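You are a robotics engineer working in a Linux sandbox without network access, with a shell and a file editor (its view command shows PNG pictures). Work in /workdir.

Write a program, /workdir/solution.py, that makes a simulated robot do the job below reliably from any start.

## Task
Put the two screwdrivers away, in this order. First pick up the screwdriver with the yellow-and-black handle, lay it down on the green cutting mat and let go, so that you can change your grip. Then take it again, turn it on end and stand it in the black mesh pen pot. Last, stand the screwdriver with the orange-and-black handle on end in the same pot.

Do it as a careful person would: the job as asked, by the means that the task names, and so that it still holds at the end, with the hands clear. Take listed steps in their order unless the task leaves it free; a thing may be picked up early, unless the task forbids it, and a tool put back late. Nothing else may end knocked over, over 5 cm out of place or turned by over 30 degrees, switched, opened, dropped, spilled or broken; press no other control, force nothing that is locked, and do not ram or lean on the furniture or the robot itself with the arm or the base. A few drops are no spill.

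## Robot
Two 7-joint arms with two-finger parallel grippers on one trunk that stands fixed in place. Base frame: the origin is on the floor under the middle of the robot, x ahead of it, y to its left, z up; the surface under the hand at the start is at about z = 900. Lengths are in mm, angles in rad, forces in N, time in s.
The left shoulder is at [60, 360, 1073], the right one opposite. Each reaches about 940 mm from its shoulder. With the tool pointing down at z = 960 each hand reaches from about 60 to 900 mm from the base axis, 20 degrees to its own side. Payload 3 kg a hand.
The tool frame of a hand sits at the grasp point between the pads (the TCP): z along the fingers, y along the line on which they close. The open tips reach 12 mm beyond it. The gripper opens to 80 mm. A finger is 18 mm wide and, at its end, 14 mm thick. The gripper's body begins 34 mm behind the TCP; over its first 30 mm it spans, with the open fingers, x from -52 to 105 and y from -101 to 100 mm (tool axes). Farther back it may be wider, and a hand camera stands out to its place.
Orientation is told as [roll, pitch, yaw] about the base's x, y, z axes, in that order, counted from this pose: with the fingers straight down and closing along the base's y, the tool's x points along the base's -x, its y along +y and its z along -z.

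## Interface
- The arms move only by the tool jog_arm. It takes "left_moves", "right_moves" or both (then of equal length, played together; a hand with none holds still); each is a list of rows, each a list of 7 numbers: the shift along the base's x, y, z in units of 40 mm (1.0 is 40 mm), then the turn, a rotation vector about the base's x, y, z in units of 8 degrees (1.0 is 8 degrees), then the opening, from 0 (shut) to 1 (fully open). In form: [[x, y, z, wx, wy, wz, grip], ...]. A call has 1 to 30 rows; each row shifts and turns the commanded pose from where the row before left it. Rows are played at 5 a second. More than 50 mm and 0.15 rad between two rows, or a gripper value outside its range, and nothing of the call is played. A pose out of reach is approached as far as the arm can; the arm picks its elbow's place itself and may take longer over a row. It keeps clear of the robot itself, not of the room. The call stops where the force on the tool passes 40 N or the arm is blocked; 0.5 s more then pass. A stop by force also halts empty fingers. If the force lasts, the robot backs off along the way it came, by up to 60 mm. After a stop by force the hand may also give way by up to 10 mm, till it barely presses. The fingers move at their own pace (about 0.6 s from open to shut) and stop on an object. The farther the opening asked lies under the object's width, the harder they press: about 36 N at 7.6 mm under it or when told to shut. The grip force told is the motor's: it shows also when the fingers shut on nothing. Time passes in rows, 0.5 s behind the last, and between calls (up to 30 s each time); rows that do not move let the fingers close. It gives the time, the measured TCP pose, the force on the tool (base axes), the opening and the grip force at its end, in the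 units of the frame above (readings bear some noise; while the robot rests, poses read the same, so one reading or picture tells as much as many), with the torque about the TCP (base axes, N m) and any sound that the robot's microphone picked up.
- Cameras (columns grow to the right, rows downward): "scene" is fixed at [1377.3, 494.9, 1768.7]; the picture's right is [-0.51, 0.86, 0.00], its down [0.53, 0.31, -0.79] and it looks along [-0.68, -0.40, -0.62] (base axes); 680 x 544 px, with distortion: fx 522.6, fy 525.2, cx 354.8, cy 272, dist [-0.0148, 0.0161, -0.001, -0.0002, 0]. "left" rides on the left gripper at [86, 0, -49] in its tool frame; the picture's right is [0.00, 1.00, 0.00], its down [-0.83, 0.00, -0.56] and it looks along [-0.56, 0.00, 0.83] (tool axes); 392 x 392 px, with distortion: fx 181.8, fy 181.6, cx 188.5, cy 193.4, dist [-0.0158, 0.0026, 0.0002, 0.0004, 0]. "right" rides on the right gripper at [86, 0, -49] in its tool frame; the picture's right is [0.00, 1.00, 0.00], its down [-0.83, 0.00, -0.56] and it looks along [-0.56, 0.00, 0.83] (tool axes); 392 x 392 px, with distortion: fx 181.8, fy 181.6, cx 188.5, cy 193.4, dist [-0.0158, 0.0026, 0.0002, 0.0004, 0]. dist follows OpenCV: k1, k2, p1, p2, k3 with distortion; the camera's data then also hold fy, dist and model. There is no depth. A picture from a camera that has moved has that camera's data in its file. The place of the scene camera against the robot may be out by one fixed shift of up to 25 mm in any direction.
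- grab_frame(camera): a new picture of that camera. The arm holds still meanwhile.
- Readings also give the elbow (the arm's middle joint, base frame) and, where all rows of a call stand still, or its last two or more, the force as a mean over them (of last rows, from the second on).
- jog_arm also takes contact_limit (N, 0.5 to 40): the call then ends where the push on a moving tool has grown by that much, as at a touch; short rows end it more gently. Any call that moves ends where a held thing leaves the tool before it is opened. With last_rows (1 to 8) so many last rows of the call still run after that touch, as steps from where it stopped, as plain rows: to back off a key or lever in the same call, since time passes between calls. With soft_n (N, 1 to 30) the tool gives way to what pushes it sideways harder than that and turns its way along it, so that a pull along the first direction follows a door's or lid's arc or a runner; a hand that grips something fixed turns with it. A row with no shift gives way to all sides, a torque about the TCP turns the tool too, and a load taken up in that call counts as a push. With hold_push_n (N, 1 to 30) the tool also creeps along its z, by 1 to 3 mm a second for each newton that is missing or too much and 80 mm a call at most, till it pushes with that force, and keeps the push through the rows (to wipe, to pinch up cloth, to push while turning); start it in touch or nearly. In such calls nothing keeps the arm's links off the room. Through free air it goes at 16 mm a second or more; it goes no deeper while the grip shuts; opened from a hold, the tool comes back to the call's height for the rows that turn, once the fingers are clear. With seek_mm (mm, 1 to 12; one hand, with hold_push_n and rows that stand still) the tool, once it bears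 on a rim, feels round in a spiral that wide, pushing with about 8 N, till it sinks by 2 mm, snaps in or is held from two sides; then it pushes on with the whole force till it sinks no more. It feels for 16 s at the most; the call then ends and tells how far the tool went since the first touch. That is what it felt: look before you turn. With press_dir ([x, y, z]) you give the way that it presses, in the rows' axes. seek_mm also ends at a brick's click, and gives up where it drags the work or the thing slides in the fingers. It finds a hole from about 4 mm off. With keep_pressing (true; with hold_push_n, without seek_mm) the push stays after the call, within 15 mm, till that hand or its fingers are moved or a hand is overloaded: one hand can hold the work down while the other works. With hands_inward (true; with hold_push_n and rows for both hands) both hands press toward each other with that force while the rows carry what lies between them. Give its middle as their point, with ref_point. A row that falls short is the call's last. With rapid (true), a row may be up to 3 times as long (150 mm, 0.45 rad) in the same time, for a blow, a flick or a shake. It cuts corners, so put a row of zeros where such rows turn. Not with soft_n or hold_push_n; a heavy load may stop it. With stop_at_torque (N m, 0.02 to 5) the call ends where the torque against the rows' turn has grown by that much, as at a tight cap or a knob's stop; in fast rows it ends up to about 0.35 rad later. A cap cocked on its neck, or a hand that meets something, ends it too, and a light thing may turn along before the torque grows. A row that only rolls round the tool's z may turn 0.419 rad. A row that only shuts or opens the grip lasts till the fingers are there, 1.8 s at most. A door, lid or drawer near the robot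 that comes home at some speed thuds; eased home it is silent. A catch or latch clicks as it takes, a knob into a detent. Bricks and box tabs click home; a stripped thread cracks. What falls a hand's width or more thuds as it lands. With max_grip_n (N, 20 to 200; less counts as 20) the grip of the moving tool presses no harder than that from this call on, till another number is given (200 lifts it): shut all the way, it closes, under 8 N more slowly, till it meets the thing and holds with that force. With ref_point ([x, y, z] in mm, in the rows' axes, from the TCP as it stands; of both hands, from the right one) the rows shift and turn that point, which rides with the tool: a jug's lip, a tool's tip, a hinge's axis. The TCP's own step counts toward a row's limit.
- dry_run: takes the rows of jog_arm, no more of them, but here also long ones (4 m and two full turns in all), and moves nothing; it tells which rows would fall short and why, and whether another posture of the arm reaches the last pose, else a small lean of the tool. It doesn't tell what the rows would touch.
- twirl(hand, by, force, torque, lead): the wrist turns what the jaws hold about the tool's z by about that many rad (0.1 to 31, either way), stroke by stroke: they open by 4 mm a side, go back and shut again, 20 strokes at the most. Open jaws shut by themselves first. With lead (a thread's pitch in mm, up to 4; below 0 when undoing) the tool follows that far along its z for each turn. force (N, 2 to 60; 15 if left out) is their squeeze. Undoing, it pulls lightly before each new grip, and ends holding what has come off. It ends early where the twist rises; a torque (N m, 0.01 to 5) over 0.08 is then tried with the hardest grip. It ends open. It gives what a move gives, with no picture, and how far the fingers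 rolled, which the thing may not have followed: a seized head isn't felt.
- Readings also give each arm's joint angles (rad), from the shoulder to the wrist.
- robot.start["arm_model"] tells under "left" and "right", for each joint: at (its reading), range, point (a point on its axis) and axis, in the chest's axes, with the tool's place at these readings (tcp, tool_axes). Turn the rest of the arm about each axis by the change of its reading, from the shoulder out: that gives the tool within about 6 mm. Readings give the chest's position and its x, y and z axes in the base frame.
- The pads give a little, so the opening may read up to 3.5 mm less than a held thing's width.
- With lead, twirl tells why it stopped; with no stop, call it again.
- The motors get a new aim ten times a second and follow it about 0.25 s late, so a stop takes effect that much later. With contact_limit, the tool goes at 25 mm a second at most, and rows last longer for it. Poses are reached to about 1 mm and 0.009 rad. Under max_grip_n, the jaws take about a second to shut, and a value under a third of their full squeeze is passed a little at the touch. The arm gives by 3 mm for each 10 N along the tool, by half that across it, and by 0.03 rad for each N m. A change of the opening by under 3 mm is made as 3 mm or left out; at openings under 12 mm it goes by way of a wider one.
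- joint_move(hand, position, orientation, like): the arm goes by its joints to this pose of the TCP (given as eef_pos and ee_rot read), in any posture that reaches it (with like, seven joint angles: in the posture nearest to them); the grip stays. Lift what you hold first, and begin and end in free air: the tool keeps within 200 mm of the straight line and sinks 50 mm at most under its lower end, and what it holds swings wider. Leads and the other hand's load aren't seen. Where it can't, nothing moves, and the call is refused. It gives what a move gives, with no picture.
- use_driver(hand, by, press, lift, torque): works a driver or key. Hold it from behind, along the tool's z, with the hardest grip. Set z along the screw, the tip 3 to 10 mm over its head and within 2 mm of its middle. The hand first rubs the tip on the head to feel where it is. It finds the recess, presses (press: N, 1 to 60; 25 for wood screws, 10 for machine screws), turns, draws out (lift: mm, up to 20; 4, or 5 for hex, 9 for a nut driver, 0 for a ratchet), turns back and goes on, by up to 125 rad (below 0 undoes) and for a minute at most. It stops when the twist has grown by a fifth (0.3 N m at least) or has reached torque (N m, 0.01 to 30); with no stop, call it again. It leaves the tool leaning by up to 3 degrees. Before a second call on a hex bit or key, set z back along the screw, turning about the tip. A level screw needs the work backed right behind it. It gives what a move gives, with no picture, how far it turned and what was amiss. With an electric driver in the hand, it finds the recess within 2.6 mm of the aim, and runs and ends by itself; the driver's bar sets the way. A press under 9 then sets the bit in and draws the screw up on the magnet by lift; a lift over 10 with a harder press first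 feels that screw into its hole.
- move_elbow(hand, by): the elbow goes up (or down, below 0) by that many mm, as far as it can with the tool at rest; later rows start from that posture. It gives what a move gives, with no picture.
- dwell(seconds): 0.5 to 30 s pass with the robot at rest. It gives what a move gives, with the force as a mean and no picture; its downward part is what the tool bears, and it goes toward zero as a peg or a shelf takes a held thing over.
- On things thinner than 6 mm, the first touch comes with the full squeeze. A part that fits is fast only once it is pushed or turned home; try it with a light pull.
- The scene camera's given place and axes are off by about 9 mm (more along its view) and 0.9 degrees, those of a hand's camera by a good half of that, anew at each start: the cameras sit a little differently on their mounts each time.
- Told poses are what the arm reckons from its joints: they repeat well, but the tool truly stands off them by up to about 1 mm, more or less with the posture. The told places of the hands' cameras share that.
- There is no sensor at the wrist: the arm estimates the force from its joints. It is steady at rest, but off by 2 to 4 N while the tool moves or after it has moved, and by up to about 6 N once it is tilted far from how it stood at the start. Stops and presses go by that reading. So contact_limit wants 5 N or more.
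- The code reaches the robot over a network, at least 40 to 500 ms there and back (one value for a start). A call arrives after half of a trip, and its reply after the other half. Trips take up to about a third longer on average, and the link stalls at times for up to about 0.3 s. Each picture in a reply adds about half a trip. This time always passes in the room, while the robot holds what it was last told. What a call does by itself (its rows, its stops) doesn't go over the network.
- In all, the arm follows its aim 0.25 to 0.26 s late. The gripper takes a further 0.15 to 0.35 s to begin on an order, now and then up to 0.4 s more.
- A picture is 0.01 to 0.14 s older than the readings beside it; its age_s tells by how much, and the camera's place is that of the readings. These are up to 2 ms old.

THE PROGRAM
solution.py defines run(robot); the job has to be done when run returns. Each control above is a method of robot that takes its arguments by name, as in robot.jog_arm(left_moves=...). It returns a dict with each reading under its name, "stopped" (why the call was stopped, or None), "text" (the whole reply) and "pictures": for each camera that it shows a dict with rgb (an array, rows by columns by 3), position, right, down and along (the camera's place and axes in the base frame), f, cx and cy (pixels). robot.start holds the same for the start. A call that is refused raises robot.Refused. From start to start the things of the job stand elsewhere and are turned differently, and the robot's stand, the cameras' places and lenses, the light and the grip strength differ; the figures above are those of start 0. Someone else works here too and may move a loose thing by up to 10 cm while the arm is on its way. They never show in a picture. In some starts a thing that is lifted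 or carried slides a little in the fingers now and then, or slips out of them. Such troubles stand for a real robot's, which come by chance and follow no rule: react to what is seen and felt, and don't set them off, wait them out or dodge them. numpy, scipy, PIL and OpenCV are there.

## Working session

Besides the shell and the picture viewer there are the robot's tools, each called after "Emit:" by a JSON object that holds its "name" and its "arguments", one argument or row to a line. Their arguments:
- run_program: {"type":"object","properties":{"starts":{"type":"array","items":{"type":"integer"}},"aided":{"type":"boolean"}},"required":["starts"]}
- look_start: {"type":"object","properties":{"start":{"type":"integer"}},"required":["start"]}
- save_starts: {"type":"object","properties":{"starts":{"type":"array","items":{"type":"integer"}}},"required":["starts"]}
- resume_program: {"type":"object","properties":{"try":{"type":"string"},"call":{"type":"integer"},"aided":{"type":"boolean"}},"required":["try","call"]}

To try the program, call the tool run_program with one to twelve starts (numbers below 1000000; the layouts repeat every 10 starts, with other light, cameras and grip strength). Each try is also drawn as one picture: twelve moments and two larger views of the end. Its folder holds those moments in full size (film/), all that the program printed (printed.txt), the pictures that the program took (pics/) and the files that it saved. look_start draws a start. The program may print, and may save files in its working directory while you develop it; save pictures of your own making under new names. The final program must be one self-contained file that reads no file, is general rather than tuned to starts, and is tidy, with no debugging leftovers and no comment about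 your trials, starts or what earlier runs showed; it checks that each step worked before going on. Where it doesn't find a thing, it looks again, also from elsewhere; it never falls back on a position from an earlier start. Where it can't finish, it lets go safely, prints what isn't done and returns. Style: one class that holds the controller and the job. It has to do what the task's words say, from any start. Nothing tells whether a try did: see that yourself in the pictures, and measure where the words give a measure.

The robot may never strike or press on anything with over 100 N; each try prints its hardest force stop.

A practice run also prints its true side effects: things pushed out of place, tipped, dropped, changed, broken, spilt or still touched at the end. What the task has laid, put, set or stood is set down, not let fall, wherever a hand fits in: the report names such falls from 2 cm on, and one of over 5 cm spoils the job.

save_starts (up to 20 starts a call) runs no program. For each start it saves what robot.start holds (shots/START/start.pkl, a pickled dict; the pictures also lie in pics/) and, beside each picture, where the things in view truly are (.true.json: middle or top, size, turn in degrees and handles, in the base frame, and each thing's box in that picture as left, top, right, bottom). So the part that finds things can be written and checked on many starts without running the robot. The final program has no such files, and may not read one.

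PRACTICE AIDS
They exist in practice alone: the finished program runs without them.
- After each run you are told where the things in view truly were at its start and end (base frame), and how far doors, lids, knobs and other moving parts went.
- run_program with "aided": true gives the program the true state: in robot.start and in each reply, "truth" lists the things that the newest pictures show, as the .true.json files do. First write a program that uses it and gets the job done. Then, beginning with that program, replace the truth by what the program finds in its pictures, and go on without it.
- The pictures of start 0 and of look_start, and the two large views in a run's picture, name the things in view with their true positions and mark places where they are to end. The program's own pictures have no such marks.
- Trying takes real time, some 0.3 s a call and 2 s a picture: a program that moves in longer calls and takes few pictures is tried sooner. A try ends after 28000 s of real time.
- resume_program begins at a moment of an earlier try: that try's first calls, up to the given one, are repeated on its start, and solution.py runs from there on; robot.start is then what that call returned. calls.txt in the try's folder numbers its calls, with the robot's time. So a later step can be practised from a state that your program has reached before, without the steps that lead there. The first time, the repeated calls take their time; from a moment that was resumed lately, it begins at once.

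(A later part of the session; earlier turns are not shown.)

Emit:
{"name": "run_program", "arguments": {
  "starts": [8,2,0,3],
  "aided": true
}}

```text
start 8: the program ran to its end; ended at 230 s after 137 calls; force stops 0; side effects: none; picture: runs/010_start8/film.png
truly, at the start (base frame, mm): flat screwdriver middle [302.0, 202.0, 915.0], turned 96.0 degrees; cutting mat middle [848.0, 148.0, 901.0], turned -90.0 degrees; pen pot middle [371.0, -73.0, 949.0], turned -94.0 degrees; cross screwdriver middle [403.0, -234.0, 915.0], turned 0.0 degrees; printed meter cover middle [665.0, 273.0, 928.0], turned 2.0 degrees; brass check valve middle [705.0, 200.0, 925.0], turned 96.0 degrees; brass union nut middle [725.0, 318.0, 926.0], turned to -0.0 degrees (shut 0.0, open 360.0); flow meter middle [788.0, 166.0, 932.0], turned 62.0 degrees; white probe lead middle [694.0, 36.0, 905.0]; white printed meter body middle [793.0, 244.0, 921.0], turned 44.0 degrees; flanged brass meter body middle [777.0, 318.0, 921.0], turned 45.0 degrees; grey printed turbine body middle [731.0, -8.0, 921.0], turned 97.0 degrees; logger rocker switch middle [800.0, 384.0, 930.0], turned to -11.0 degrees (shut -11.0, open 11.0); display lens middle [628.0, -88.0, 904.0], turned 145.0 degrees; programmer lid middle [649.0, -450.0, 959.0], turned to -0.0 degrees (shut 0.0, open 105.0); grey sensor manifold middle [839.0, 77.0, 918.0], turned -2.0 degrees
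truly, at the end (base frame, mm): flat screwdriver middle [362.0, -55.0, 1010.0], turned 75.0 degrees; cutting mat middle [848.0, 148.0, 901.0], turned -90.0 degrees; pen pot middle [371.0, -73.0, 949.0], turned -94.0 degrees; cross screwdriver middle [382.0, -91.0, 1006.0], turned -61.0 degrees; hand pump plunger middle [666.0, -610.0, 1022.0], slid to -0.0 (shut 0.0, open 35.0); programmer lid middle [649.0, -450.0, 959.0], turned to -0.0 degrees (shut 0.0, open 105.0); board programmer middle [635.0, -450.0, 927.0], turned -90.0 degrees; red vent tap middle [622.0, -692.0, 953.0], turned to 90.0 degrees (shut 0.0, open 90.0); air proof tester middle [630.0, -650.0, 942.0], turned -90.0 degrees; failed resin print middle [577.0, 714.0, 917.0], turned -65.0 degrees; brass port plug middle [666.0, -684.0, 960.0], turned -90.0 degrees
truly, parts that move: brass union nut turns from 0 (shut) to 360 (open) degrees: -0 at the start, -0 to -0 on the way, -0 at the end; logger rocker switch turns from -11 (shut) to 11 (open) degrees: -11 at the start, -11 to -11 on the way, -11 at the end; programmer lid turns from 0 (shut) to 105 (open) degrees: -0 at the start, -0 to -0 on the way, -0 at the end; flash button slides from 0 (shut) to 2 (open) mm: -0 at the start, -0 to -0 on the way, -0 at the end; hand pump plunger slides from 0 (shut) to 35 (open) mm: -0 at the start, -0 to -0 on the way, -0 at the end; red vent tap turns from 0 (shut) to 90 (open) degrees: 90 at the start, 90 to 90 on the way, 90 at the end; back nuts drawer slides from 0 (shut) to 105 (open) mm: 0 at the start, 0 to 0 on the way, 0 at the end; spacers drawer slides from 0 (shut) to 105 (open) mm: 0 at the start, 0 to 0 on the way, 0 at the end
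Setback: the yellow screwdriver slipped out of the fingers.
Both screwdrivers stand in the pot.

start 2: the program ran to its end; ended at 182 s after 116 calls; force stops 0; side effects: none; picture: runs/010_start2/film.png
truly, at the start (base frame, mm): flat screwdriver middle [400.0, 239.0, 915.0], turned 3.0 degrees; cutting mat middle [848.0, 298.0, 901.0], turned -90.0 degrees; pen pot middle [448.0, 80.0, 949.0], turned 42.0 degrees; cross screwdriver middle [286.0, -266.0, 915.0], turned 98.0 degrees; printed meter cover middle [665.0, 423.0, 928.0], turned 2.0 degrees; brass check valve middle [705.0, 350.0, 925.0], turned 96.0 degrees; white probe lead middle [694.0, 186.0, 905.0]; brass union nut middle [725.0, 469.0, 926.0], turned to -0.0 degrees (shut 0.0, open 360.0); programmer lid middle [650.0, -300.0, 959.0], turned to -0.0 degrees (shut 0.0, open 105.0); display lens middle [628.0, 62.0, 904.0], turned 145.0 degrees; flow meter middle [788.0, 317.0, 932.0], turned 62.0 degrees; grey printed turbine body middle [731.0, 143.0, 921.0], turned 97.0 degrees; white printed meter body middle [793.0, 394.0, 921.0], turned 44.0 degrees; flash button middle [577.0, -343.0, 943.0], slid to -0.0 (shut 0.0, open 2.0); board programmer middle [635.0, -300.0, 927.0], turned -90.0 degrees; flanged brass meter body middle [777.0, 468.0, 921.0], turned 45.0 degrees
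truly, at the end (base frame, mm): flat screwdriver middle [438.0, 98.0, 1010.0], turned 81.0 degrees; cutting mat middle [848.0, 298.0, 901.0], turned -90.0 degrees; pen pot middle [448.0, 80.0, 949.0], turned 42.0 degrees; cross screwdriver middle [459.0, 64.0, 1005.0], turned -63.0 degrees; hand pump plunger middle [666.0, -460.0, 1022.0], slid to -0.0 (shut 0.0, open 35.0); red vent tap middle [622.0, -542.0, 953.0], turned to 90.0 degrees (shut 0.0, open 90.0); flash button middle [577.0, -343.0, 943.0], slid to -0.0 (shut 0.0, open 2.0); brass port plug middle [666.0, -534.0, 960.0], turned -90.0 degrees; air proof tester middle [630.0, -500.0, 942.0], turned -90.0 degrees; printed meter cover middle [665.0, 423.0, 928.0], turned 2.0 degrees; programmer lid middle [650.0, -300.0, 959.0], turned to -0.0 degrees (shut 0.0, open 105.0)
truly, parts that move: brass union nut turns from 0 (shut) to 360 (open) degrees: -0 at the start, -0 to -0 on the way, -0 at the end; programmer lid turns from 0 (shut) to 105 (open) degrees: -0 at the start, -0 to -0 on the way, -0 at the end; flash button slides from 0 (shut) to 2 (open) mm: -0 at the start, -0 to -0 on the way, -0 at the end; hand pump plunger slides from 0 (shut) to 35 (open) mm: -0 at the start, -0 to -0 on the way, -0 at the end; red vent tap turns from 0 (shut) to 90 (open) degrees: 90 at the start, 90 to 90 on the way, 90 at the end; logger rocker switch turns from -11 (shut) to 11 (open) degrees: -11 at the start, -11 to -11 on the way, -11 at the end; back nuts drawer slides from 0 (shut) to 105 (open) mm: 0 at the start, 0 to 0 on the way, 0 at the end
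Both screwdrivers stand in the pot.

start 0: the program ran to its end; ended at 233 s after 124 calls; force stops 0; side effects: none; picture: runs/010_start0/film.png
truly, at the start (base frame, mm): flat screwdriver middle [475.0, 257.0, 915.0], turned -100.0 degrees; cutting mat middle [848.0, 198.0, 901.0], turned -90.0 degrees; pen pot middle [391.0, -111.0, 949.0], turned 29.0 degrees; cross screwdriver middle [431.0, -395.0, 915.0], turned -82.0 degrees; printed meter cover middle [665.0, 323.0, 928.0], turned 2.0 degrees; brass check valve middle [705.0, 250.0, 925.0], turned 96.0 degrees; programmer lid middle [649.0, -400.0, 959.0], turned to -0.0 degrees (shut 0.0, open 105.0); flash button middle [577.0, -443.0, 943.0], slid to -0.0 (shut 0.0, open 2.0); white probe lead middle [694.0, 86.0, 905.0]; brass union nut middle [725.0, 368.0, 926.0], turned to -0.0 degrees (shut 0.0, open 360.0); flow meter middle [788.0, 216.0, 932.0], turned 62.0 degrees; board programmer middle [635.0, -400.0, 927.0], turned -90.0 degrees; grey printed turbine body middle [731.0, 42.0, 921.0], turned 97.0 degrees
truly, at the end (base frame, mm): flat screwdriver middle [383.0, -92.0, 1010.0], turned 84.0 degrees; cutting mat middle [848.0, 198.0, 901.0], turned -90.0 degrees; pen pot middle [391.0, -111.0, 949.0], turned 29.0 degrees; cross screwdriver middle [402.0, -130.0, 1006.0], turned -60.0 degrees; flash button middle [577.0, -443.0, 943.0], slid to -0.0 (shut 0.0, open 2.0); hand pump plunger middle [666.0, -560.0, 1022.0], slid to -0.0 (shut 0.0, open 35.0); red vent tap middle [622.0, -642.0, 953.0], turned to 90.0 degrees (shut 0.0, open 90.0); programmer lid middle [649.0, -400.0, 959.0], turned to -0.0 degrees (shut 0.0, open 105.0); air proof tester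 middle [630.0, -600.0, 942.0], turned -90.0 degrees; brass port plug middle [666.0, -634.0, 960.0], turned -90.0 degrees; board programmer middle [635.0, -400.0, 927.0], turned -90.0 degrees
truly, parts that move: programmer lid turns from 0 (shut) to 105 (open) degrees: -0 at the start, -0 to -0 on the way, -0 at the end; flash button slides from 0 (shut) to 2 (open) mm: -0 at the start, -0 to -0 on the way, -0 at the end; brass union nut turns from 0 (shut) to 360 (open) degrees: -0 at the start, -0 to -0 on the way, -0 at the end; hand pump plunger slides from 0 (shut) to 35 (open) mm: -0 at the start, -0 to -0 on the way, -0 at the end; red vent tap turns from 0 (shut) to 90 (open) degrees: 90 at the start, 90 to 90 on the way, 90 at the end; logger rocker switch turns from -11 (shut) to 11 (open) degrees: -11 at the start, -11 to -11 on the way, -11 at the end; back nuts drawer slides from 0 (shut) to 105 (open) mm: 0 at the start, 0 to 0 on the way, 0 at the end; spacers drawer slides from 0 (shut) to 105 (open) mm: 0 at the start, 0 to 0 on the way, 0 at the end
Setback: the yellow screwdriver slipped out of the fingers.
Both screwdrivers stand in the pot.

start 3: the program ran to its end; ended at 335 s after 236 calls; force stops 0; side effects: none; picture: runs/010_start3/film.png
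truly, at the start (base frame, mm): flat screwdriver middle [379.0, 337.0, 915.0], turned -113.0 degrees; cutting mat middle [848.0, 248.0, 901.0], turned -90.0 degrees; pen pot middle [472.0, 27.0, 949.0], turned 5.0 degrees; cross screwdriver middle [454.0, -306.0, 915.0], turned -121.0 degrees; printed meter cover middle [665.0, 373.0, 928.0], turned 2.0 degrees; brass check valve middle [705.0, 300.0, 925.0], turned 96.0 degrees; brass union nut middle [725.0, 418.0, 926.0], turned to -0.0 degrees (shut 0.0, open 360.0); flow meter middle [788.0, 266.0, 932.0], turned 62.0 degrees; white printed meter body middle [793.0, 344.0, 921.0], turned 44.0 degrees; flanged brass meter body middle [777.0, 418.0, 921.0], turned 45.0 degrees; white probe lead middle [694.0, 136.0, 905.0]; logger rocker switch middle [800.0, 484.0, 930.0], turned to -11.0 degrees (shut -11.0, open 11.0); pressure logger middle [771.0, 564.0, 937.0], turned -80.0 degrees; grey printed turbine body middle [731.0, 92.0, 921.0], turned 97.0 degrees; programmer lid middle [649.0, -350.0, 959.0], turned to -0.0 degrees (shut 0.0, open 105.0); display lens middle [628.0, 12.0, 904.0], turned 145.0 degrees
truly, at the end (base frame, mm): flat screwdriver middle [454.0, 39.0, 1010.0], turned -166.0 degrees; cutting mat middle [848.0, 248.0, 901.0], turned -90.0 degrees; pen pot middle [472.0, 27.0, 949.0], turned 5.0 degrees; cross screwdriver middle [485.0, 18.0, 1005.0], turned 50.0 degrees; hand pump plunger middle [666.0, -510.0, 1022.0], slid to -0.0 (shut 0.0, open 35.0); red vent tap middle [622.0, -592.0, 953.0], turned to 90.0 degrees (shut 0.0, open 90.0); brass port plug middle [666.0, -584.0, 960.0], turned -90.0 degrees; air proof tester middle [630.0, -550.0, 942.0], turned -90.0 degrees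; programmer lid middle [649.0, -350.0, 959.0], turned to -0.0 degrees (shut 0.0, open 105.0); board programmer middle [635.0, -350.0, 927.0], turned -90.0 degrees; printed meter cover middle [665.0, 373.0, 928.0], turned 2.0 degrees
truly, parts that move: brass union nut turns from 0 (shut) to 360 (open) degrees: -0 at the start, -0 to -0 on the way, -0 at the end; logger rocker switch turns from -11 (shut) to 11 (open) degrees: -11 at the start, -11 to -11 on the way, -11 at the end; programmer lid turns from 0 (shut) to 105 (open) degrees: -0 at the start, -0 to -0 on the way, -0 at the end; hand pump plunger slides from 0 (shut) to 35 (open) mm: -0 at the start, -0 to -0 on the way, -0 at the end; flash button slides from 0 (shut) to 2 (open) mm: -0 at the start, -0 to -0 on the way, -0 at the end; red vent tap turns from 0 (shut) to 90 (open) degrees: 90 at the start, 90 to 90 on the way, 90 at the end; spacers drawer slides from 0 (shut) to 105 (open) mm: 0 at the start, 0 to 0 on the way, 0 at the end; spare drawer slides from 0 (shut) to 105 (open) mm: 0 at the start, 0 to 0 on the way, 0 at the end
Setback: the yellow screwdriver slipped out of the fingers.
Setback: the yellow screwdriver slipped out of the fingers.
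Setback: the yellow screwdriver slipped out of the fingers.
Setback: the yellow screwdriver slipped out of the fingers.
Setback: the orange screwdriver slipped out of the fingers.
Setback: the orange screwdriver slipped out of the fingers.
Both screwdrivers stand in the pot.
```

```bash
cd /workdir && grep -v "^    fit\|^see_pot\|^see_lying" runs/010_start3/log.txt | cut -c1-210 | sed -n 28,330p
```

```text
still_there(yellow,left) -> {butt=[423.2, 436.5, 915.5] way=[-0.4, -0.92, 0.0] match=0.79 black=0.89} [0.0s]
  jog 29 left n1  t 42.6 at [400.5, 382.9, 986.9] w 58.0 g 0.1 F [0.7, -1.9, -3.2] q7 0.998  
  jog 30 left n16 6.0 t 46.4 at [400.7, 382.9, 917.0] w 58.0 g 0.1 F [0.8, -2.9, 0.0] q7 1.002  
PIC v11 left call 31 yellow butt [422.0, 438.3, 915.0] way [-0.39, -0.92, 0.0] orange butt [508.1, -216.0, 915.0] way [-0.52, -0.86, 0.0] pot [472.0, 27.0, 949.0] tilt 0
still_there(yellow,left) -> {butt=[422.1, 434.1, 915.5] way=[-0.4, -0.92, 0.0] match=0.79 black=0.97} [0.0s]
  jog 32 left n1  t 47.6 at [400.8, 382.9, 916.6] w 32.5 g 24.0 F [1.2, -2.9, -0.1] q7 1.004  
pick_up(yellow) -> left [0.4s]
choose_spot(left) -> ([580.0, 589.9, 919.6],arr) [0.1s]
  jog 35 left n3  t 49.1 at [400.3, 383.1, 965.3] w 32.5 g 23.4 F [1.7, -3.3, -5.3] q7 0.998  
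  jog 36 left n13  t 50.5 at [457.2, 448.7, 965.1] w 0.0 g 18.8 F [0.4, -4.8, -2.5] q7 1.025 stopped in row 5 (left hand): the held thing left the tool; the commanded pose is now the measured one 
carry RAISED RuntimeError('the yellow screwdriver slipped out of the fingers')
lay_on_mat RAISED RuntimeError('the yellow screwdriver slipped out of the fingers')
  jog 37 left n1  t 51.8 at [457.4, 449.1, 964.8] w 80.0 g 0.0 F [-0.3, -3.7, -2.8] q7 1.025  
  jog 38 left n3  t 53.0 at [456.9, 448.9, 1060.7] w 80.0 g 0.1 F [2.2, -1.5, -2.9] q7 1.019  
  jog 39 left n10  t 55.5 at [380.1, 499.8, 1249.0] w 80.0 g 0.1 F [1.2, -3.7, -3.2] q7 -0.288  
stand_back() -> None [0.0s]
recover() -> None [0.0s]
  jog 40 left n10  t 58.1 at [442.9, 402.0, 1119.6] w 80.0 g 0.1 F [2.3, -0.6, -0.9] q7 1.082  
PIC v12 left call 41 yellow butt [497.2, 463.2, 908.0] way [-0.29, -0.96, 0.0] orange butt [508.1, -216.0, 915.0] way [-0.52, -0.86, 0.0] pot [472.0, 27.0, 949.0] tilt 0
  jog 42 left n2  t 59.4 at [464.2, 359.9, 1120.3] w 80.0 g 0.0 F [1.8, -1.1, -1.0] q7 1.136  
PIC v13 left call 43 yellow butt [497.2, 463.2, 908.0] way [-0.29, -0.96, 0.0] orange butt [508.1, -216.0, 915.0] way [-0.52, -0.86, 0.0] pot [472.0, 27.0, 949.0] tilt 0
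choose_grip(left,yellow) -> (58.00,0.00,1) [0.0s]
  jog 45 left n6  t 61.6 at [479.6, 406.1, 997.3] w 58.0 g 0.1 F [0.6, -3.4, 0.9] q7 1.08  
PIC v14 left call 46 yellow butt [497.2, 463.2, 908.0] way [-0.29, -0.96, 0.0] orange butt [508.1, -216.0, 915.0] way [-0.52, -0.86, 0.0] pot [472.0, 27.0, 949.0] tilt 0
still_there(yellow,left) -> {butt=[497.7, 461.7, 915.5] way=[-0.31, -0.95, 0.0] match=0.82 black=0.96} [0.0s]
  jog 47 left n1  t 62.5 at [479.6, 405.7, 987.2] w 58.0 g 0.1 F [3.4, -1.9, 1.2] q7 1.084  
  jog 48 left n16 6.0 t 66.2 at [480.3, 407.5, 916.7] w 58.0 g 0.1 F [0.2, -1.8, -0.4] q7 1.1  
PIC v15 left call 49 yellow butt [497.2, 463.2, 908.0] way [-0.29, -0.96, 0.0] orange butt [508.1, -216.0, 915.0] way [-0.52, -0.86, 0.0] pot [472.0, 27.0, 949.0] tilt 0
still_there(yellow,left) -> {butt=[496.5, 459.5, 915.5] way=[-0.31, -0.95, 0.0] match=0.80 black=0.98} [0.0s]
  jog 50 left n1  t 68.0 at [480.2, 407.5, 916.6] w 32.8 g 24.2 F [0.2, -1.6, -0.5] q7 1.101  
pick_up(yellow) -> left [0.8s]
choose_spot(left) -> ([580.0, 591.0, 919.6],arr) [0.1s]
  jog 53 left n3  t 69.4 at [479.5, 407.8, 964.6] w 32.8 g 24.1 F [1.0, -2.0, -3.3] q7 1.079  
  jog 54 left n10  t 71.5 at [563.7, 560.9, 965.0] w 0.0 g 18.2 F [1.2, -4.5, -0.4] q7 1.143 stopped in row 9 (left hand): the held thing left the tool; the commanded pose is now the measured one 
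carry RAISED RuntimeError('the yellow screwdriver slipped out of the fingers')
lay_on_mat RAISED RuntimeError('the yellow screwdriver slipped out of the fingers')
  jog 55 left n1  t 72.9 at [563.6, 561.0, 965.1] w 80.0 g 0.1 F [0.4, -4.1, -0.8] q7 1.143  
  jog 56 left n3  t 74.1 at [563.2, 560.8, 1060.1] w 80.0 g 0.1 F [1.7, -1.6, -2.5] q7 1.131  
  jog 57 left n12  t 77.0 at [380.4, 499.5, 1249.2] w 80.0 g 0.1 F [2.3, -2.8, -2.1] q7 -0.349  
stand_back() -> None [0.0s]
recover() -> None [0.0s]
  jog 58 left n12  t 80.0 at [560.6, 511.3, 1120.4] w 80.0 g 0.1 F [0.9, -2.6, -2.5] q7 1.206  
PIC v16 left call 59 yellow butt [554.3, 588.7, 908.0] way [-0.28, -0.96, 0.0] orange butt [508.1, -216.0, 915.0] way [-0.52, -0.86, 0.0] pot [472.0, 27.0, 949.0] tilt 0
choose_grip(left,yellow) -> (58.00,0.00,1) [0.0s]
  jog 61 left n6  t 82.2 at [538.5, 532.5, 996.2] w 58.0 g 0.2 F [1.0, -3.1, -0.5] q7 0.923  
PIC v17 left call 62 yellow butt [554.3, 588.7, 908.0] way [-0.28, -0.96, 0.0] orange butt [508.1, -216.0, 915.0] way [-0.52, -0.86, 0.0] pot [472.0, 27.0, 949.0] tilt 0
still_there(yellow,left) -> {butt=[556.3, 587.2, 915.5] way=[-0.3, -0.95, 0.0] match=0.76 black=0.98} [0.0s]
  jog 63 left n1  t 83.1 at [539.8, 531.4, 986.8] w 58.0 g 0.0 F [0.9, -1.2, -0.1] q7 0.925  
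  jog 64 left n16 6.0 t 86.8 at [537.8, 531.3, 916.4] w 58.0 g 0.0 F [1.5, -2.2, -1.1] q7 0.941  
PIC v18 left call 65 yellow butt [554.3, 588.7, 908.0] way [-0.28, -0.96, 0.0] orange butt [508.1, -216.0, 915.0] way [-0.52, -0.86, 0.0] pot [472.0, 27.0, 949.0] tilt 0
still_there(yellow,left) -> {butt=[554.4, 584.5, 915.5] way=[-0.3, -0.95, 0.0] match=0.84 black=1.00} [0.0s]
  jog 66 left n1  t 88.6 at [537.9, 531.3, 916.5] w 33.3 g 23.7 F [1.5, -2.1, -1.1] q7 0.941  
pick_up(yellow) -> left [0.5s]
choose_spot(left) -> ([596.8, 263.2, 919.5],arr) [0.1s]
  jog 69 left n3  t 90.3 at [537.4, 531.5, 965.9] w 0.0 g 0.1 F [1.7, -4.4, -4.8] q7 0.923 stopped in row 3 (left hand): the held thing left the tool; the commanded pose is now the measured one 
carry RAISED RuntimeError('the yellow screwdriver slipped out of the fingers')
lay_on_mat RAISED RuntimeError('the yellow screwdriver slipped out of the fingers')
  jog 71 left n1  t 93.2 at [537.4, 531.7, 965.8] w 79.5 g 0.2 F [2.0, -4.1, -5.0] q7 0.923  
  jog 72 left n3  t 94.3 at [537.4, 531.3, 1060.2] w 79.5 g 0.1 F [2.5, -1.9, -3.6] q7 0.911  
  jog 73 left n10  t 96.9 at [380.6, 500.7, 1249.7] w 79.5 g 0.1 F [2.5, -2.0, -3.2] q7 -0.354  
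stand_back() -> None [0.0s]
recover() -> None [0.0s]
  jog 74 left n10  t 99.4 at [522.0, 485.3, 1120.4] w 79.5 g 0.0 F [0.5, -1.8, -1.6] q7 0.97  
PIC v19 left call 75 yellow butt [540.9, 600.6, 908.0] way [-0.21, -0.98, 0.0] orange butt [508.1, -216.0, 915.0] way [-0.52, -0.86, 0.0] pot [472.0, 27.0, 949.0] tilt 0
choose_grip(left,yellow) -> (58.00,0.00,1) [0.0s]
  jog 77 left n6  t 101.7 at [530.5, 542.1, 996.1] w 57.4 g 0.0 F [0.3, -3.0, -2.3] q7 0.956  
PIC v20 left call 78 yellow butt [540.9, 600.6, 908.0] way [-0.21, -0.98, 0.0] orange butt [508.1, -216.0, 915.0] way [-0.52, -0.86, 0.0] pot [472.0, 27.0, 949.0] tilt 0
still_there(yellow,left) -> {butt=[542.1, 598.5, 915.5] way=[-0.23, -0.97, 0.0] match=0.82 black=0.97} [0.0s]
  jog 79 left n1  t 102.5 at [528.7, 540.9, 987.4] w 57.4 g 0.1 F [2.2, -0.5, -1.7] q7 0.972  
  jog 80 left n16 6.0 t 106.3 at [528.6, 542.9, 917.1] w 57.4 g 0.0 F [0.7, -2.3, -1.1] q7 0.984  
PIC v21 left call 81 yellow butt [540.9, 600.6, 908.0] way [-0.21, -0.98, 0.0] orange butt [508.1, -216.0, 915.0] way [-0.52, -0.86, 0.0] pot [472.0, 27.0, 949.0] tilt 0
still_there(yellow,left) -> {butt=[541.6, 596.8, 915.5] way=[-0.23, -0.97, 0.0] match=0.81 black=0.98} [0.0s]
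  jog 82 left n1  t 108.1 at [528.5, 543.0, 916.9] w 32.8 g 24.0 F [1.0, -2.6, -1.1] q7 0.984  
pick_up(yellow) -> left [0.5s]
choose_spot(left) -> ([604.0, 614.9, 919.9],arr) [0.1s]
  jog 85 left n3  t 109.6 at [528.6, 543.1, 965.6] w 21.8 g 0.6 F [1.9, -2.3, -1.6] q7 0.972 stopped in row 3 (left hand): the held thing left the tool; the commanded pose is now the measured one 
carry RAISED RuntimeError('the yellow screwdriver slipped out of the fingers')
lay_on_mat RAISED RuntimeError('the yellow screwdriver slipped out of the fingers')
  jog 87 left n1  t 112.7 at [528.7, 543.2, 965.4] w 80.0 g 0.0 F [2.3, -2.5, -1.6] q7 0.974  
  jog 88 left n3  t 113.9 at [528.4, 542.3, 1060.4] w 80.0 g 0.0 F [0.9, -2.8, -3.0] q7 0.962  
  jog 89 left n11  t 116.6 at [380.3, 501.4, 1249.3] w 80.0 g 0.0 F [1.0, -2.7, -3.4] q7 -0.351  
stand_back() -> None [0.0s]
recover() -> None [0.0s]
  jog 90 left n11  t 119.3 at [517.5, 494.7, 1119.4] w 80.0 g 0.0 F [2.2, -2.3, -0.8] q7 1.033  
PIC v22 left call 91 yellow butt [533.0, 607.0, 908.0] way [-0.19, -0.98, 0.0] orange butt [508.1, -216.0, 915.0] way [-0.52, -0.86, 0.0] pot [472.0, 27.0, 949.0] tilt 0
choose_grip(left,yellow) -> (58.00,0.00,1) [0.0s]
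  jog 93 left n6  t 121.6 at [521.6, 548.1, 997.6] w 58.0 g 0.0 F [1.0, -1.9, -1.3] q7 0.963  
PIC v23 left call 94 yellow butt [533.0, 607.0, 908.0] way [-0.19, -0.98, 0.0] orange butt [508.1, -216.0, 915.0] way [-0.52, -0.86, 0.0] pot [472.0, 27.0, 949.0] tilt 0
still_there(yellow,left) -> {butt=[533.3, 604.9, 915.5] way=[-0.21, -0.98, 0.0] match=0.83 black=0.97} [0.0s]
  jog 95 left n1  t 122.5 at [521.5, 547.9, 986.3] w 58.0 g 0.1 F [0.8, -3.4, -1.9] q7 0.976  
  jog 96 left n16 6.0 t 126.2 at [522.2, 548.1, 917.4] w 58.0 g 0.1 F [0.4, -1.1, -1.4] q7 0.99  
PIC v24 left call 97 yellow butt [533.0, 607.0, 908.0] way [-0.19, -0.98, 0.0] orange butt [508.1, -216.0, 915.0] way [-0.52, -0.86, 0.0] pot [472.0, 27.0, 949.0] tilt 0
still_there(yellow,left) -> {butt=[532.5, 603.2, 915.5] way=[-0.2, -0.98, 0.0] match=0.81 black=0.98} [0.0s]
  jog 98 left n1  t 128.0 at [522.2, 548.1, 917.4] w 32.8 g 23.7 F [0.5, -1.3, -1.3] q7 0.991  
pick_up(yellow) -> left [0.5s]
choose_spot(left) -> ([613.0, 544.1, 920.4],arr) [0.1s]
  jog 101 left n3  t 129.5 at [521.5, 548.3, 964.8] w 32.8 g 24.0 F [0.8, -2.1, -4.0] q7 0.977  
  jog 102 left n5  t 131.1 at [613.4, 543.6, 965.1] w 32.8 g 23.7 F [0.6, -1.4, -3.3] q7 1.014  
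carry(left) -> None [0.0s]
  jog 103 left n12 6.0 t 134.2 at [613.1, 544.2, 920.3] w 32.8 g 24.3 F [1.9, -0.9, -0.8] q7 1.044 stopped in row 12 (left hand): the force on the tool changed by as much as was asked; the commanded pose now l 
  jog 104 left n1  t 135.3 at [613.1, 544.2, 920.3] w 58.0 g 0.1 F [1.5, -0.8, -1.1] q7 1.052  
  jog 105 left n5  t 136.9 at [613.1, 544.2, 1019.4] w 58.0 g 0.0 F [-0.1, -2.3, -1.9] q7 1.021  
  jog 106 left n2  t 137.8 at [612.8, 544.0, 1060.0] w 58.0 g 0.1 F [0.0, -2.8, -2.7] q7 1.014  
  jog 107 left n2  t 138.8 at [600.7, 496.8, 1118.9] w 58.0 g 0.0 F [1.3, -3.5, -0.4] q7 1.051  
  jog 108 left n1  t 139.9 at [600.5, 496.7, 1119.6] w 80.0 g 0.1 F [2.1, -3.5, 0.3] q7 1.051  
PIC v25 left call 109 yellow butt [627.6, 601.7, 911.0] way [-0.24, -0.97, 0.0] orange butt [508.1, -216.0, 915.0] way [-0.52, -0.86, 0.0] pot [472.0, 27.0, 949.0] tilt 0
lay_on_mat(yellow) -> None [1.2s]
PIC v26 left call 110 yellow butt [627.6, 601.7, 911.0] way [-0.24, -0.97, 0.0] orange butt [508.1, -216.0, 915.0] way [-0.52, -0.86, 0.0] pot [472.0, 27.0, 949.0] tilt 0
choose_grip(left,yellow) -> (133.00,0.10,1) [0.0s]
  jog 112 left n5  t 142.5 at [594.9, 471.4, 1001.0] w 58.0 g 0.0 F [1.4, -1.9, -1.2] q7 1.215  
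PIC v27 left call 113 yellow butt [627.6, 601.7, 911.0] way [-0.24, -0.97, 0.0] orange butt [508.1, -216.0, 915.0] way [-0.52, -0.86, 0.0] pot [472.0, 27.0, 949.0] tilt 0
still_there(yellow,left) -> {butt=[628.2, 598.1, 918.5] way=[-0.25, -0.97, 0.0] match=0.81 black=0.96} [0.0s]
  jog 114 left n1  t 143.4 at [595.0, 469.8, 990.2] w 58.0 g 0.0 F [0.3, -2.8, -0.2] q7 1.234  
  jog 115 left n16 6.0 t 147.1 at [595.0, 469.1, 919.7] w 58.0 g 0.0 F [2.5, -1.6, -2.0] q7 1.29  
PIC v28 left call 116 yellow butt [627.6, 601.7, 911.0] way [-0.24, -0.97, 0.0] orange butt [508.1, -216.0, 915.0] way [-0.52, -0.86, 0.0] pot [472.0, 27.0, 949.0] tilt 0
still_there(yellow,left) -> {butt=[626.8, 593.7, 918.5] way=[-0.25, -0.97, 0.0] match=0.74 black=0.90} [0.0s]
  jog 117 left n1  t 148.6 at [595.0, 469.2, 919.0] w 5.5 g 24.1 F [1.9, -1.6, -2.3] q7 1.29  
pick_up(yellow) -> left [0.6s]
  jog 120 left n3  t 150.1 at [594.5, 469.6, 964.5] w 5.5 g 23.7 F [1.9, -2.3, -2.7] q7 1.25  
  jog 121 left n13  t 153.4 at [533.6, 200.6, 964.6] w 5.5 g 23.7 F [2.3, -1.4, -2.1] q7 1.761  
  jog 122 left n5  t 155.0 at [560.0, 177.5, 965.8] w 5.5 g 23.9 F [-2.2, -1.4, -4.6] q7 1.21  
carry(left) -> None [0.1s]
  jog 123 left n15  t 158.6 at [526.2, 117.9, 1156.1] w 5.5 g 23.8 F [3.3, -2.8, -5.2] q7 0.939  
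turn_on_end(left) -> None [0.3s]
  jog 124 right n21  t 163.3 at [525.7, -167.2, 1109.4] w 80.0 g 0.1 F [-1.7, -3.2, -2.0] q7 0.85  
PIC v29 right call 125 yellow centre [523.0, 110.0, 1130.0] orange butt [508.1, -216.0, 915.0] way [-0.52, -0.86, 0.0] pot [472.0, 27.0, 949.0] tilt 0
place_in_pot(left) -> ([-8.5, 14.7, -0.0],inf) [0.0s]
see_held(left) -> {butt=[529.4, 121.7, 1019.4] way=[-0.03, -0.04, 1.0] match=0.83 black=0.93} [0.0s]
  jog 126 left n7  t 165.4 at [464.0, 45.0, 1159.7] w 5.5 g 23.6 F [2.9, -2.7, -2.4] q7 0.899  
  jog 127 left n1  t 166.2 at [464.2, 45.0, 1159.6] w 5.5 g 23.6 F [2.4, -3.5, -3.4] q7 0.899  
PIC v30 right call 128 yellow centre [460.0, 36.0, 1133.0] orange butt [508.1, -216.0, 915.0] way [-0.52, -0.86, 0.0] pot [472.0, 27.0, 949.0] tilt 0
see_held(left) -> {butt=[463.5, 40.9, 1023.3] way=[-0.01, 0.0, 1.0] match=0.85 black=0.94} [0.0s]
line_up(left) -> None [0.1s]
  jog 129 left n30 6.0 t 172.8 at [464.5, 44.7, 1037.7] w 5.5 g 23.6 F [0.6, -4.0, -1.4] q7 0.689 stopped in row 30 (left hand): the force on the tool changed by as much as was asked; the commanded pose now l 
PIC v31 right call 130 yellow centre [460.0, 36.0, 1010.0] orange butt [508.1, -216.0, 915.0] way [-0.52, -0.86, 0.0] pot [472.0, 27.0, 949.0] tilt 0
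see_held(left) -> {butt=[464.1, 40.8, 900.0] way=[-0.01, 0.0, 1.0] match=0.82 black=0.93} [0.0s]
sink(left) -> True [0.1s]
  jog 131 left n1  t 174.1 at [464.5, 44.8, 1037.7] w 15.4 g 0.0 F [0.5, -3.9, -2.0] q7 0.689  
  jog 132 left n1  t 175.2 at [464.5, 44.8, 1037.7] w 35.4 g 0.1 F [0.5, -3.7, -2.0] q7 0.689  
  jog 133 left n7  t 177.2 at [514.7, 131.0, 1040.3] w 35.4 g 0.0 F [2.3, -5.6, -2.7] q7 0.719  
  jog 134 left n1  t 178.9 at [514.5, 131.0, 1040.3] w 80.0 g 0.1 F [2.3, -5.4, -2.4] q7 0.719  
PIC v32 left call 135 yellow centre [461.0, 35.0, 1010.0] orange butt [508.1, -216.0, 915.0] way [-0.52, -0.86, 0.0] pot [472.0, 27.0, 949.0] tilt 0
PIC v33 right call 136 yellow centre [461.0, 35.0, 1010.0] orange butt [508.1, -216.0, 915.0] way [-0.52, -0.86, 0.0] pot [472.0, 27.0, 949.0] tilt 0
see_standing(yellow) -> {butt=[-9.1, 10.7, 2.4] way=[-0.01, 0.01, 1.0] match=0.84 black=0.95} [0.0s]
see_standing(orange) -> None [0.0s]
stand_in_pot(yellow) -> None [1.3s]
place_in_pot(left) -> ([11.2, -13.4, 0.0],0.11) [0.0s]
place_in_pot(left) -> ([11.2, -13.4, 0.0],0.11) [0.0s]
place_in_pot(left) -> ([11.2, -13.4, 0.0],0.11) [0.0s]
  jog 137 left n4  t 180.6 at [514.8, 130.9, 1175.9] w 80.0 g 0.1 F [1.6, -6.1, -4.0] q7 0.937  
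  jog 138 left n20  t 185.1 at [380.7, 500.5, 1250.4] w 80.0 g 0.0 F [1.2, -3.4, -2.5] q7 -0.461  
  jog 139 right n2  t 186.1 at [525.6, -167.0, 1177.0] w 80.0 g 0.1 F [-1.8, -2.2, -0.5] q7 0.99  
  jog 140 right n29  t 192.4 at [452.9, -306.6, 1176.0] w 80.0 g 0.0 F [-2.0, 0.8, -1.2] q7 -0.747  
  jog 141 right n2  t 193.4 at [452.3, -307.4, 1120.1] w 80.0 g 0.0 F [-2.3, -0.6, -0.4] q7 -0.738  
PIC v34 right call 142 yellow centre [461.0, 35.0, 1010.0] orange butt [508.1, -216.0, 915.0] way [-0.52, -0.86, 0.0] pot [472.0, 27.0, 949.0] tilt 0
choose_grip(right,orange) -> (145.00,0.21,1) [0.0s]
  jog 144 right n6  t 195.7 at [433.9, -338.6, 997.0] w 58.0 g 0.0 F [-1.4, 0.4, -2.3] q7 -0.932  
PIC v35 right call 145 yellow centre [461.0, 35.0, 1010.0] orange butt [508.1, -216.0, 915.0] way [-0.52, -0.86, 0.0] pot [472.0, 27.0, 949.0] tilt 0
still_there(orange,right) -> {butt=[508.7, -216.9, 915.5] way=[-0.53, -0.85, 0.0] match=0.82 black=0.87} [0.0s]
  jog 146 right n1  t 196.6 at [433.1, -340.8, 987.3] w 58.0 g 0.1 F [-3.3, 0.5, -1.2] q7 -0.934  
  jog 147 right n16 6.0 t 200.3 at [432.9, -340.8, 916.8] w 58.0 g 0.1 F [-1.1, 1.5, -0.8] q7 -1.045  
PIC v36 right call 148 yellow centre [461.0, 35.0, 1010.0] orange butt [508.1, -216.0, 915.0] way [-0.52, -0.86, 0.0] pot [472.0, 27.0, 949.0] tilt 0
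still_there(orange,right) -> {butt=[501.9, -221.9, 915.5] way=[-0.49, -0.87, 0.0] match=0.76 black=0.65} [0.0s]
  jog 149 right n1  t 202.0 at [432.9, -340.8, 916.5] w 5.5 g 24.5 F [-0.9, 1.4, -0.9] q7 -1.045  
pick_up(orange) -> right [0.6s]
  jog 152 right n3  t 203.4 at [432.1, -340.4, 964.9] w 0.0 g 16.8 F [-2.5, 1.9, -0.1] q7 -0.944 stopped in row 3 (right hand): the held thing left the tool; the commanded pose is now the measured one 
carry RAISED RuntimeError('the orange screwdriver slipped out of the fingers')
turn_on_end RAISED RuntimeError('the orange screwdriver slipped out of the fingers')
stand_in_pot RAISED RuntimeError('the orange screwdriver slipped out of the fingers')
  jog 153 right n1  t 204.9 at [432.2, -340.7, 964.9] w 80.0 g 0.0 F [-2.1, 1.3, -0.3] q7 -0.944  
  jog 154 right n6  t 206.7 at [431.6, -341.3, 1176.2] w 80.0 g 0.0 F [-2.6, -0.7, -2.8] q7 -0.843  
  jog 155 right n10  t 209.2 at [380.0, -499.8, 1249.9] w 80.0 g 0.1 F [-2.5, 0.4, -1.5] q7 -0.195  
stand_back() -> None [0.0s]
  jog 156 left n7  t 211.2 at [513.9, 299.1, 1241.0] w 80.0 g 0.1 F [1.5, -0.9, -2.1] q7 0.162  
PIC v37 left call 157 yellow centre [461.0, 35.0, 1010.0] orange butt [544.1, -250.4, 908.0] way [-0.63, -0.78, 0.0] pot [472.0, 27.0, 949.0] tilt 0
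  jog 158 left n17  t 215.2 at [525.0, 221.3, 1176.9] w 80.0 g 0.1 F [1.4, -0.7, -2.6] q7 0.955  
  jog 159 left n2  t 216.2 at [524.0, 220.1, 1109.4] w 80.0 g 0.1 F [3.2, -3.9, -0.3] q7 0.831  
PIC v38 left call 160 yellow centre [461.0, 35.0, 1010.0] orange butt [544.1, -250.4, 908.0] way [-0.63, -0.78, 0.0] pot [472.0, 27.0, 949.0] tilt 0
  jog 161 right n21  t 221.1 at [525.6, -165.7, 1176.7] w 80.0 g 0.0 F [-3.1, -1.4, -1.8] q7 0.988  
  jog 162 right n2  t 222.1 at [524.8, -166.8, 1109.4] w 80.0 g 0.1 F [-1.4, -1.7, -1.5] q7 0.85  
PIC v39 right call 163 yellow centre [461.0, 35.0, 1010.0] orange butt [544.1, -250.4, 908.0] way [-0.63, -0.78, 0.0] pot [472.0, 27.0, 949.0] tilt 0
see_standing(yellow) -> {butt=[-8.3, 12.1, 1.8] way=[-0.01, 0.0, 1.0] match=0.85 black=0.93} [0.0s]
see_standing(orange) -> None [0.0s]
look_into_pot() -> None [0.3s]
recover() -> None [0.3s]
place_in_pot(left) -> ([10.0, -14.3, 0.0],0.73) [0.0s]
place_in_pot(left) -> ([10.0, -14.3, 0.0],0.73) [0.0s]
  jog 164 left n2  t 223.2 at [524.4, 220.8, 1175.8] w 80.0 g 0.1 F [3.0, -4.5, -3.9] q7 0.955  
  jog 165 left n21  t 228.0 at [379.3, 500.0, 1249.6] w 80.0 g 0.0 F [0.6, -2.9, -2.3] q7 -0.436  
  jog 166 right n2  t 229.0 at [525.1, -167.3, 1176.0] w 80.0 g 0.0 F [-2.5, -1.5, -2.7] q7 0.984  
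  jog 167 right n29  t 235.4 at [452.1, -306.1, 1175.8] w 80.0 g 0.0 F [-0.6, 0.2, -1.2] q7 -0.808  
  jog 168 right n2  t 236.4 at [452.1, -308.0, 1119.7] w 80.0 g 0.0 F [-2.0, 0.3, -0.5] q7 -0.81  
PIC v40 right call 169 yellow centre [461.0, 35.0, 1010.0] orange butt [544.1, -250.4, 908.0] way [-0.63, -0.78, 0.0] pot [472.0, 27.0, 949.0] tilt 0
  jog 170 right n2  t 237.9 at [452.5, -308.3, 1176.3] w 80.0 g 0.0 F [-0.7, 0.2, -2.3] q7 -0.813  
  jog 171 right n2  t 238.8 at [476.4, -332.5, 1176.2] w 80.0 g 0.0 F [-1.3, 0.9, -0.6] q7 -0.726  
  jog 172 right n2  t 239.8 at [477.2, -332.0, 1119.7] w 80.0 g 0.0 F [-0.8, -0.5, 0.0] q7 -0.735  
PIC v41 right call 173 yellow centre [461.0, 35.0, 1010.0] orange butt [544.1, -250.4, 908.0] way [-0.63, -0.78, 0.0] pot [472.0, 27.0, 949.0] tilt 0
choose_grip(right,orange) -> (145.00,0.21,1) [0.0s]
  jog 175 right n6  t 242.2 at [451.6, -360.7, 997.4] w 58.0 g 0.1 F [-0.9, 0.1, -1.0] q7 -0.927  
PIC v42 right call 176 yellow centre [461.0, 35.0, 1010.0] orange butt [544.1, -250.4, 908.0] way [-0.63, -0.78, 0.0] pot [472.0, 27.0, 949.0] tilt 0
still_there(orange,right) -> {butt=[544.7, -251.7, 915.5] way=[-0.64, -0.77, 0.0] match=0.82 black=0.92} [0.0s]
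  jog 177 right n1  t 243.0 at [451.2, -362.4, 986.6] w 58.0 g 0.0 F [-1.1, 0.6, -0.6] q7 -0.951  
  jog 178 right n16 6.0 t 246.8 at [451.2, -362.7, 916.1] w 58.0 g 0.1 F [-2.7, 1.2, -0.5] q7 -1.087  
PIC v43 right call 179 yellow centre [461.0, 35.0, 1010.0] orange butt [544.1, -250.4, 908.0] way [-0.63, -0.78, 0.0] pot [472.0, 27.0, 949.0] tilt 0
still_there(orange,right) -> {butt=[538.5, -256.9, 915.5] way=[-0.62, -0.78, 0.0] match=0.77 black=0.68} [0.0s]
  jog 180 right n1  t 248.2 at [451.3, -362.8, 916.1] w 5.5 g 24.4 F [-2.5, 0.9, -0.5] q7 -1.087  
pick_up(orange) -> right [1.2s]
  jog 183 right n3  t 249.6 at [451.1, -362.7, 965.3] w 0.0 g 18.4 F [-0.6, -1.4, -1.0] q7 -0.984 stopped in row 3 (right hand): the held thing left the tool; the commanded pose is now the measured one 
carry RAISED RuntimeError('the orange screwdriver slipped out of the fingers')
turn_on_end RAISED RuntimeError('the orange screwdriver slipped out of the fingers')
stand_in_pot RAISED RuntimeError('the orange screwdriver slipped out of the fingers')
  jog 184 right n1  t 251.0 at [451.0, -362.9, 965.7] w 80.0 g 0.1 F [-0.8, -0.7, -0.9] q7 -0.984  
  jog 185 right n6  t 252.9 at [450.5, -362.1, 1175.9] w 80.0 g 0.1 F [-1.7, 0.8, -0.7] q7 -0.855  
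  jog 186 right n9  t 255.2 at [380.9, -500.5, 1249.5] w 80.0 g 0.1 F [-1.0, 0.4, -1.7] q7 -0.274  
stand_back() -> None [0.0s]
  jog 187 left n7  t 257.3 at [513.9, 300.2, 1240.6] w 80.0 g 0.2 F [1.2, -3.4, -2.0] q7 0.155  
PIC v44 left call 188 yellow centre [461.0, 35.0, 1010.0] orange butt [556.2, -266.8, 910.0] way [-0.71, -0.71, 0.0] pot [472.0, 27.0, 949.0] tilt 0
  jog 189 left n16  t 261.2 at [525.0, 222.1, 1177.2] w 80.0 g 0.0 F [1.5, -2.5, -3.3] q7 0.955  
  jog 190 left n2  t 262.2 at [524.1, 220.8, 1110.3] w 80.0 g 0.1 F [2.8, -3.2, -3.4] q7 0.827  
PIC v45 left call 191 yellow centre [461.0, 35.0, 1010.0] orange butt [556.2, -266.8, 910.0] way [-0.71, -0.71, 0.0] pot [472.0, 27.0, 949.0] tilt 0
  jog 192 right n21  t 267.1 at [526.2, -166.2, 1175.7] w 80.0 g 0.0 F [-2.6, -2.6, -1.8] q7 0.99  
  jog 193 right n2  t 268.0 at [524.4, -166.5, 1110.3] w 80.0 g 0.0 F [-3.8, -2.9, -1.1] q7 0.848  
PIC v46 right call 194 yellow centre [461.0, 35.0, 1010.0] orange butt [556.2, -266.8, 910.0] way [-0.71, -0.71, 0.0] pot [472.0, 27.0, 949.0] tilt 0
see_standing(yellow) -> {butt=[-8.1, 12.0, 1.8] way=[-0.01, -0.0, 1.0] match=0.85 black=0.93} [0.0s]
see_standing(orange) -> None [0.0s]
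look_into_pot() -> None [0.3s]
recover() -> None [0.3s]
place_in_pot(left) -> ([10.0, -14.3, 0.0],0.52) [0.0s]
place_in_pot(left) -> ([10.0, -14.3, 0.0],0.52) [0.0s]
  jog 195 left n2  t 269.3 at [524.7, 221.2, 1176.0] w 80.0 g 0.1 F [2.2, -4.2, -3.9] q7 0.948  
  jog 196 left n21  t 274.0 at [379.4, 500.1, 1249.9] w 80.0 g 0.0 F [0.7, -3.1, -2.3] q7 -0.414  
  jog 197 right n2  t 275.0 at [525.1, -167.0, 1176.7] w 80.0 g 0.1 F [-2.6, -2.5, -2.2] q7 0.983  
  jog 198 right n28  t 281.1 at [474.6, -331.6, 1176.3] w 80.0 g 0.0 F [-0.6, 0.4, -0.2] q7 -0.794  
  jog 199 right n2  t 282.1 at [475.0, -334.1, 1120.2] w 80.0 g 0.0 F [-2.2, 0.3, -0.5] q7 -0.801  
PIC v47 right call 200 yellow centre [461.0, 35.0, 1010.0] orange butt [556.2, -266.8, 910.0] way [-0.71, -0.71, 0.0] pot [472.0, 27.0, 949.0] tilt 0
choose_grip(right,orange) -> (145.00,0.21,1) [0.0s]
  jog 202 right n6  t 284.5 at [458.1, -370.7, 996.7] w 58.0 g 0.1 F [-1.1, 2.6, -1.5] q7 -1.005  
PIC v48 right call 203 yellow centre [461.0, 35.0, 1010.0] orange butt [556.2, -266.8, 910.0] way [-0.71, -0.71, 0.0] pot [472.0, 27.0, 949.0] tilt 0
still_there(orange,right) -> {butt=[554.9, -263.4, 915.5] way=[-0.66, -0.75, 0.0] match=0.81 black=0.92} [0.0s]
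  jog 204 right n1  t 285.4 at [458.7, -372.8, 987.0] w 58.0 g 0.1 F [-1.6, 0.8, -0.8] q7 -1.021  
  jog 205 right n16 6.0 t 289.1 at [459.3, -370.8, 916.5] w 58.0 g 0.0 F [-3.2, 1.2, -0.6] q7 -1.147  
PIC v49 right call 206 yellow centre [461.0, 35.0, 1010.0] orange butt [556.2, -266.8, 910.0] way [-0.71, -0.71, 0.0] pot [472.0, 27.0, 949.0] tilt 0
still_there(orange,right) -> {butt=[547.6, -263.8, 915.5] way=[-0.62, -0.79, 0.0] match=0.80 black=0.55} [0.0s]
  jog 207 right n1  t 290.7 at [459.4, -370.8, 916.7] w 5.5 g 24.7 F [-0.8, -0.5, -2.0] q7 -1.155  
pick_up(orange) -> right [0.7s]
  jog 210 right n3  t 292.1 at [458.8, -371.1, 964.5] w 5.2 g 23.8 F [-1.6, -0.7, -2.3] q7 -1.056  
  jog 211 right n13  t 295.5 at [560.1, -124.9, 965.5] w 5.2 g 23.6 F [-2.8, -0.1, -1.6] q7 1.433  
carry(right) -> None [0.0s]
  jog 212 right n15  t 299.0 at [525.9, -65.5, 1166.1] w 5.2 g 24.4 F [-1.6, -4.0, -3.4] q7 1.009  
turn_on_end(right) -> None [0.1s]
  jog 213 left n21  t 303.8 at [524.6, 218.9, 1175.8] w 80.0 g 0.0 F [1.4, -2.0, -2.4] q7 0.951  
  jog 214 left n2  t 304.7 at [524.6, 219.4, 1109.5] w 80.0 g 0.0 F [1.0, -3.3, -3.8] q7 0.829  
PIC v50 left call 215 yellow centre [461.0, 35.0, 1010.0] orange centre [524.0, -56.0, 1129.0] pot [472.0, 27.0, 949.0] tilt 0
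    match yellow 2.21
place_in_pot(right) -> ([10.0, -14.3, 0.0],0.52) [0.0s]
see_held(right) -> {butt=[523.7, -61.6, 1021.9] way=[-0.01, 0.02, 1.0] match=0.82 black=0.94} [0.0s]
  jog 216 right n6  t 306.6 at [488.3, 4.2, 1166.6] w 5.2 g 24.0 F [-0.7, -2.5, -3.4] q7 1.018  
  jog 217 right n1  t 307.4 at [487.8, 3.0, 1167.0] w 5.2 g 23.7 F [-2.2, -3.2, -1.7] q7 1.018  
  jog 218 right n1  t 308.1 at [487.8, 4.5, 1167.1] w 5.2 g 23.8 F [-1.9, -1.2, -3.8] q7 1.014  
  jog 219 right n1  t 308.9 at [488.1, 2.9, 1166.7] w 5.2 g 23.8 F [-2.6, -1.9, -3.3] q7 1.012  
  jog 220 right n1  t 309.6 at [487.7, 4.1, 1167.2] w 5.2 g 23.7 F [-2.8, -2.2, -2.9] q7 1.021  
PIC v51 left call 221 yellow centre [461.0, 35.0, 1010.0] orange centre [485.0, 15.0, 1130.0] pot [472.0, 27.0, 949.0] tilt 0
see_held(right) -> {butt=[481.5, 13.0, 1022.9] way=[0.02, -0.03, 1.0] match=0.85 black=0.91} [0.0s]
  jog 222 right n1  t 310.7 at [487.4, 4.6, 1167.6] w 5.2 g 24.1 F [-3.0, 0.2, -2.1] q7 1.018  
  jog 223 right n1  t 311.4 at [487.6, 4.7, 1167.4] w 5.2 g 24.1 F [-2.9, -0.2, -2.8] q7 1.025  
PIC v52 left call 224 yellow centre [461.0, 35.0, 1010.0] orange centre [486.0, 15.0, 1131.0] pot [472.0, 27.0, 949.0] tilt 0
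see_held(right) -> {butt=[483.3, 11.6, 1023.1] way=[0.01, -0.01, 1.0] match=0.85 black=0.91} [0.0s]
line_up(right) -> None [0.2s]
  jog 225 right n30 6.0 t 318.2 at [488.4, 5.5, 1042.3] w 5.2 g 24.0 F [-0.7, -2.4, 0.3] q7 0.813 stopped in row 30 (right hand): the force on the tool changed by as much as was asked; the commanded pose now  
PIC v53 left call 226 yellow centre [454.0, 39.0, 1010.0] orange centre [487.0, 15.0, 1006.0] pot [472.0, 27.0, 949.0] tilt 0
see_held(right) -> {butt=[485.0, 11.0, 897.7] way=[0.01, -0.01, 1.0] match=0.86 black=0.94} [0.0s]
sink(right) -> True [0.1s]
  jog 227 right n1  t 319.5 at [487.4, 5.1, 1042.4] w 16.2 g 0.0 F [-1.1, -2.0, -1.2] q7 0.813  
  jog 228 right n1  t 320.7 at [487.4, 5.1, 1042.4] w 36.2 g 0.1 F [-1.1, -1.9, -1.2] q7 0.813  
  jog 229 right n7  t 322.6 at [536.5, -79.4, 1062.6] w 36.2 g 0.1 F [-0.6, -1.1, -2.2] q7 0.843  
  jog 230 right n1  t 323.8 at [536.5, -79.6, 1062.3] w 80.0 g 0.1 F [-0.8, -1.9, -2.0] q7 0.843  
PIC v54 right call 231 yellow centre [454.0, 39.0, 1010.0] orange centre [485.0, 18.0, 1005.0] pot [472.0, 27.0, 949.0] tilt 0
PIC v55 left call 232 yellow centre [454.0, 39.0, 1010.0] orange centre [485.0, 18.0, 1005.0] pot [472.0, 27.0, 949.0] tilt 0
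see_standing(yellow) -> {butt=[-9.9, 11.0, 2.5] way=[-0.07, 0.03, 1.0] match=0.72 black=0.65} [0.1s]
see_standing(orange) -> {butt=[10.1, -11.4, 0.2] way=[0.01, -0.01, 1.0] match=0.84 black=0.94} [0.0s]
stand_in_pot(orange) -> None [1.4s]
  jog 233 left n2  t 325.1 at [525.2, 219.4, 1176.2] w 80.0 g 0.1 F [1.3, -3.0, -4.6] q7 0.955  
  jog 234 left n21  t 329.8 at [379.6, 501.0, 1249.0] w 80.0 g 0.0 F [1.9, -3.9, -2.7] q7 -0.403  
  jog 235 right n3  t 331.1 at [536.7, -79.6, 1176.6] w 80.0 g 0.0 F [-1.6, -2.6, -2.9] q7 1.028  
  jog 236 right n19  t 335.4 at [381.6, -499.2, 1250.8] w 80.0 g 0.1 F [-1.0, -0.6, -1.7] q7 -0.391  
stand_back() -> None [0.0s]
```

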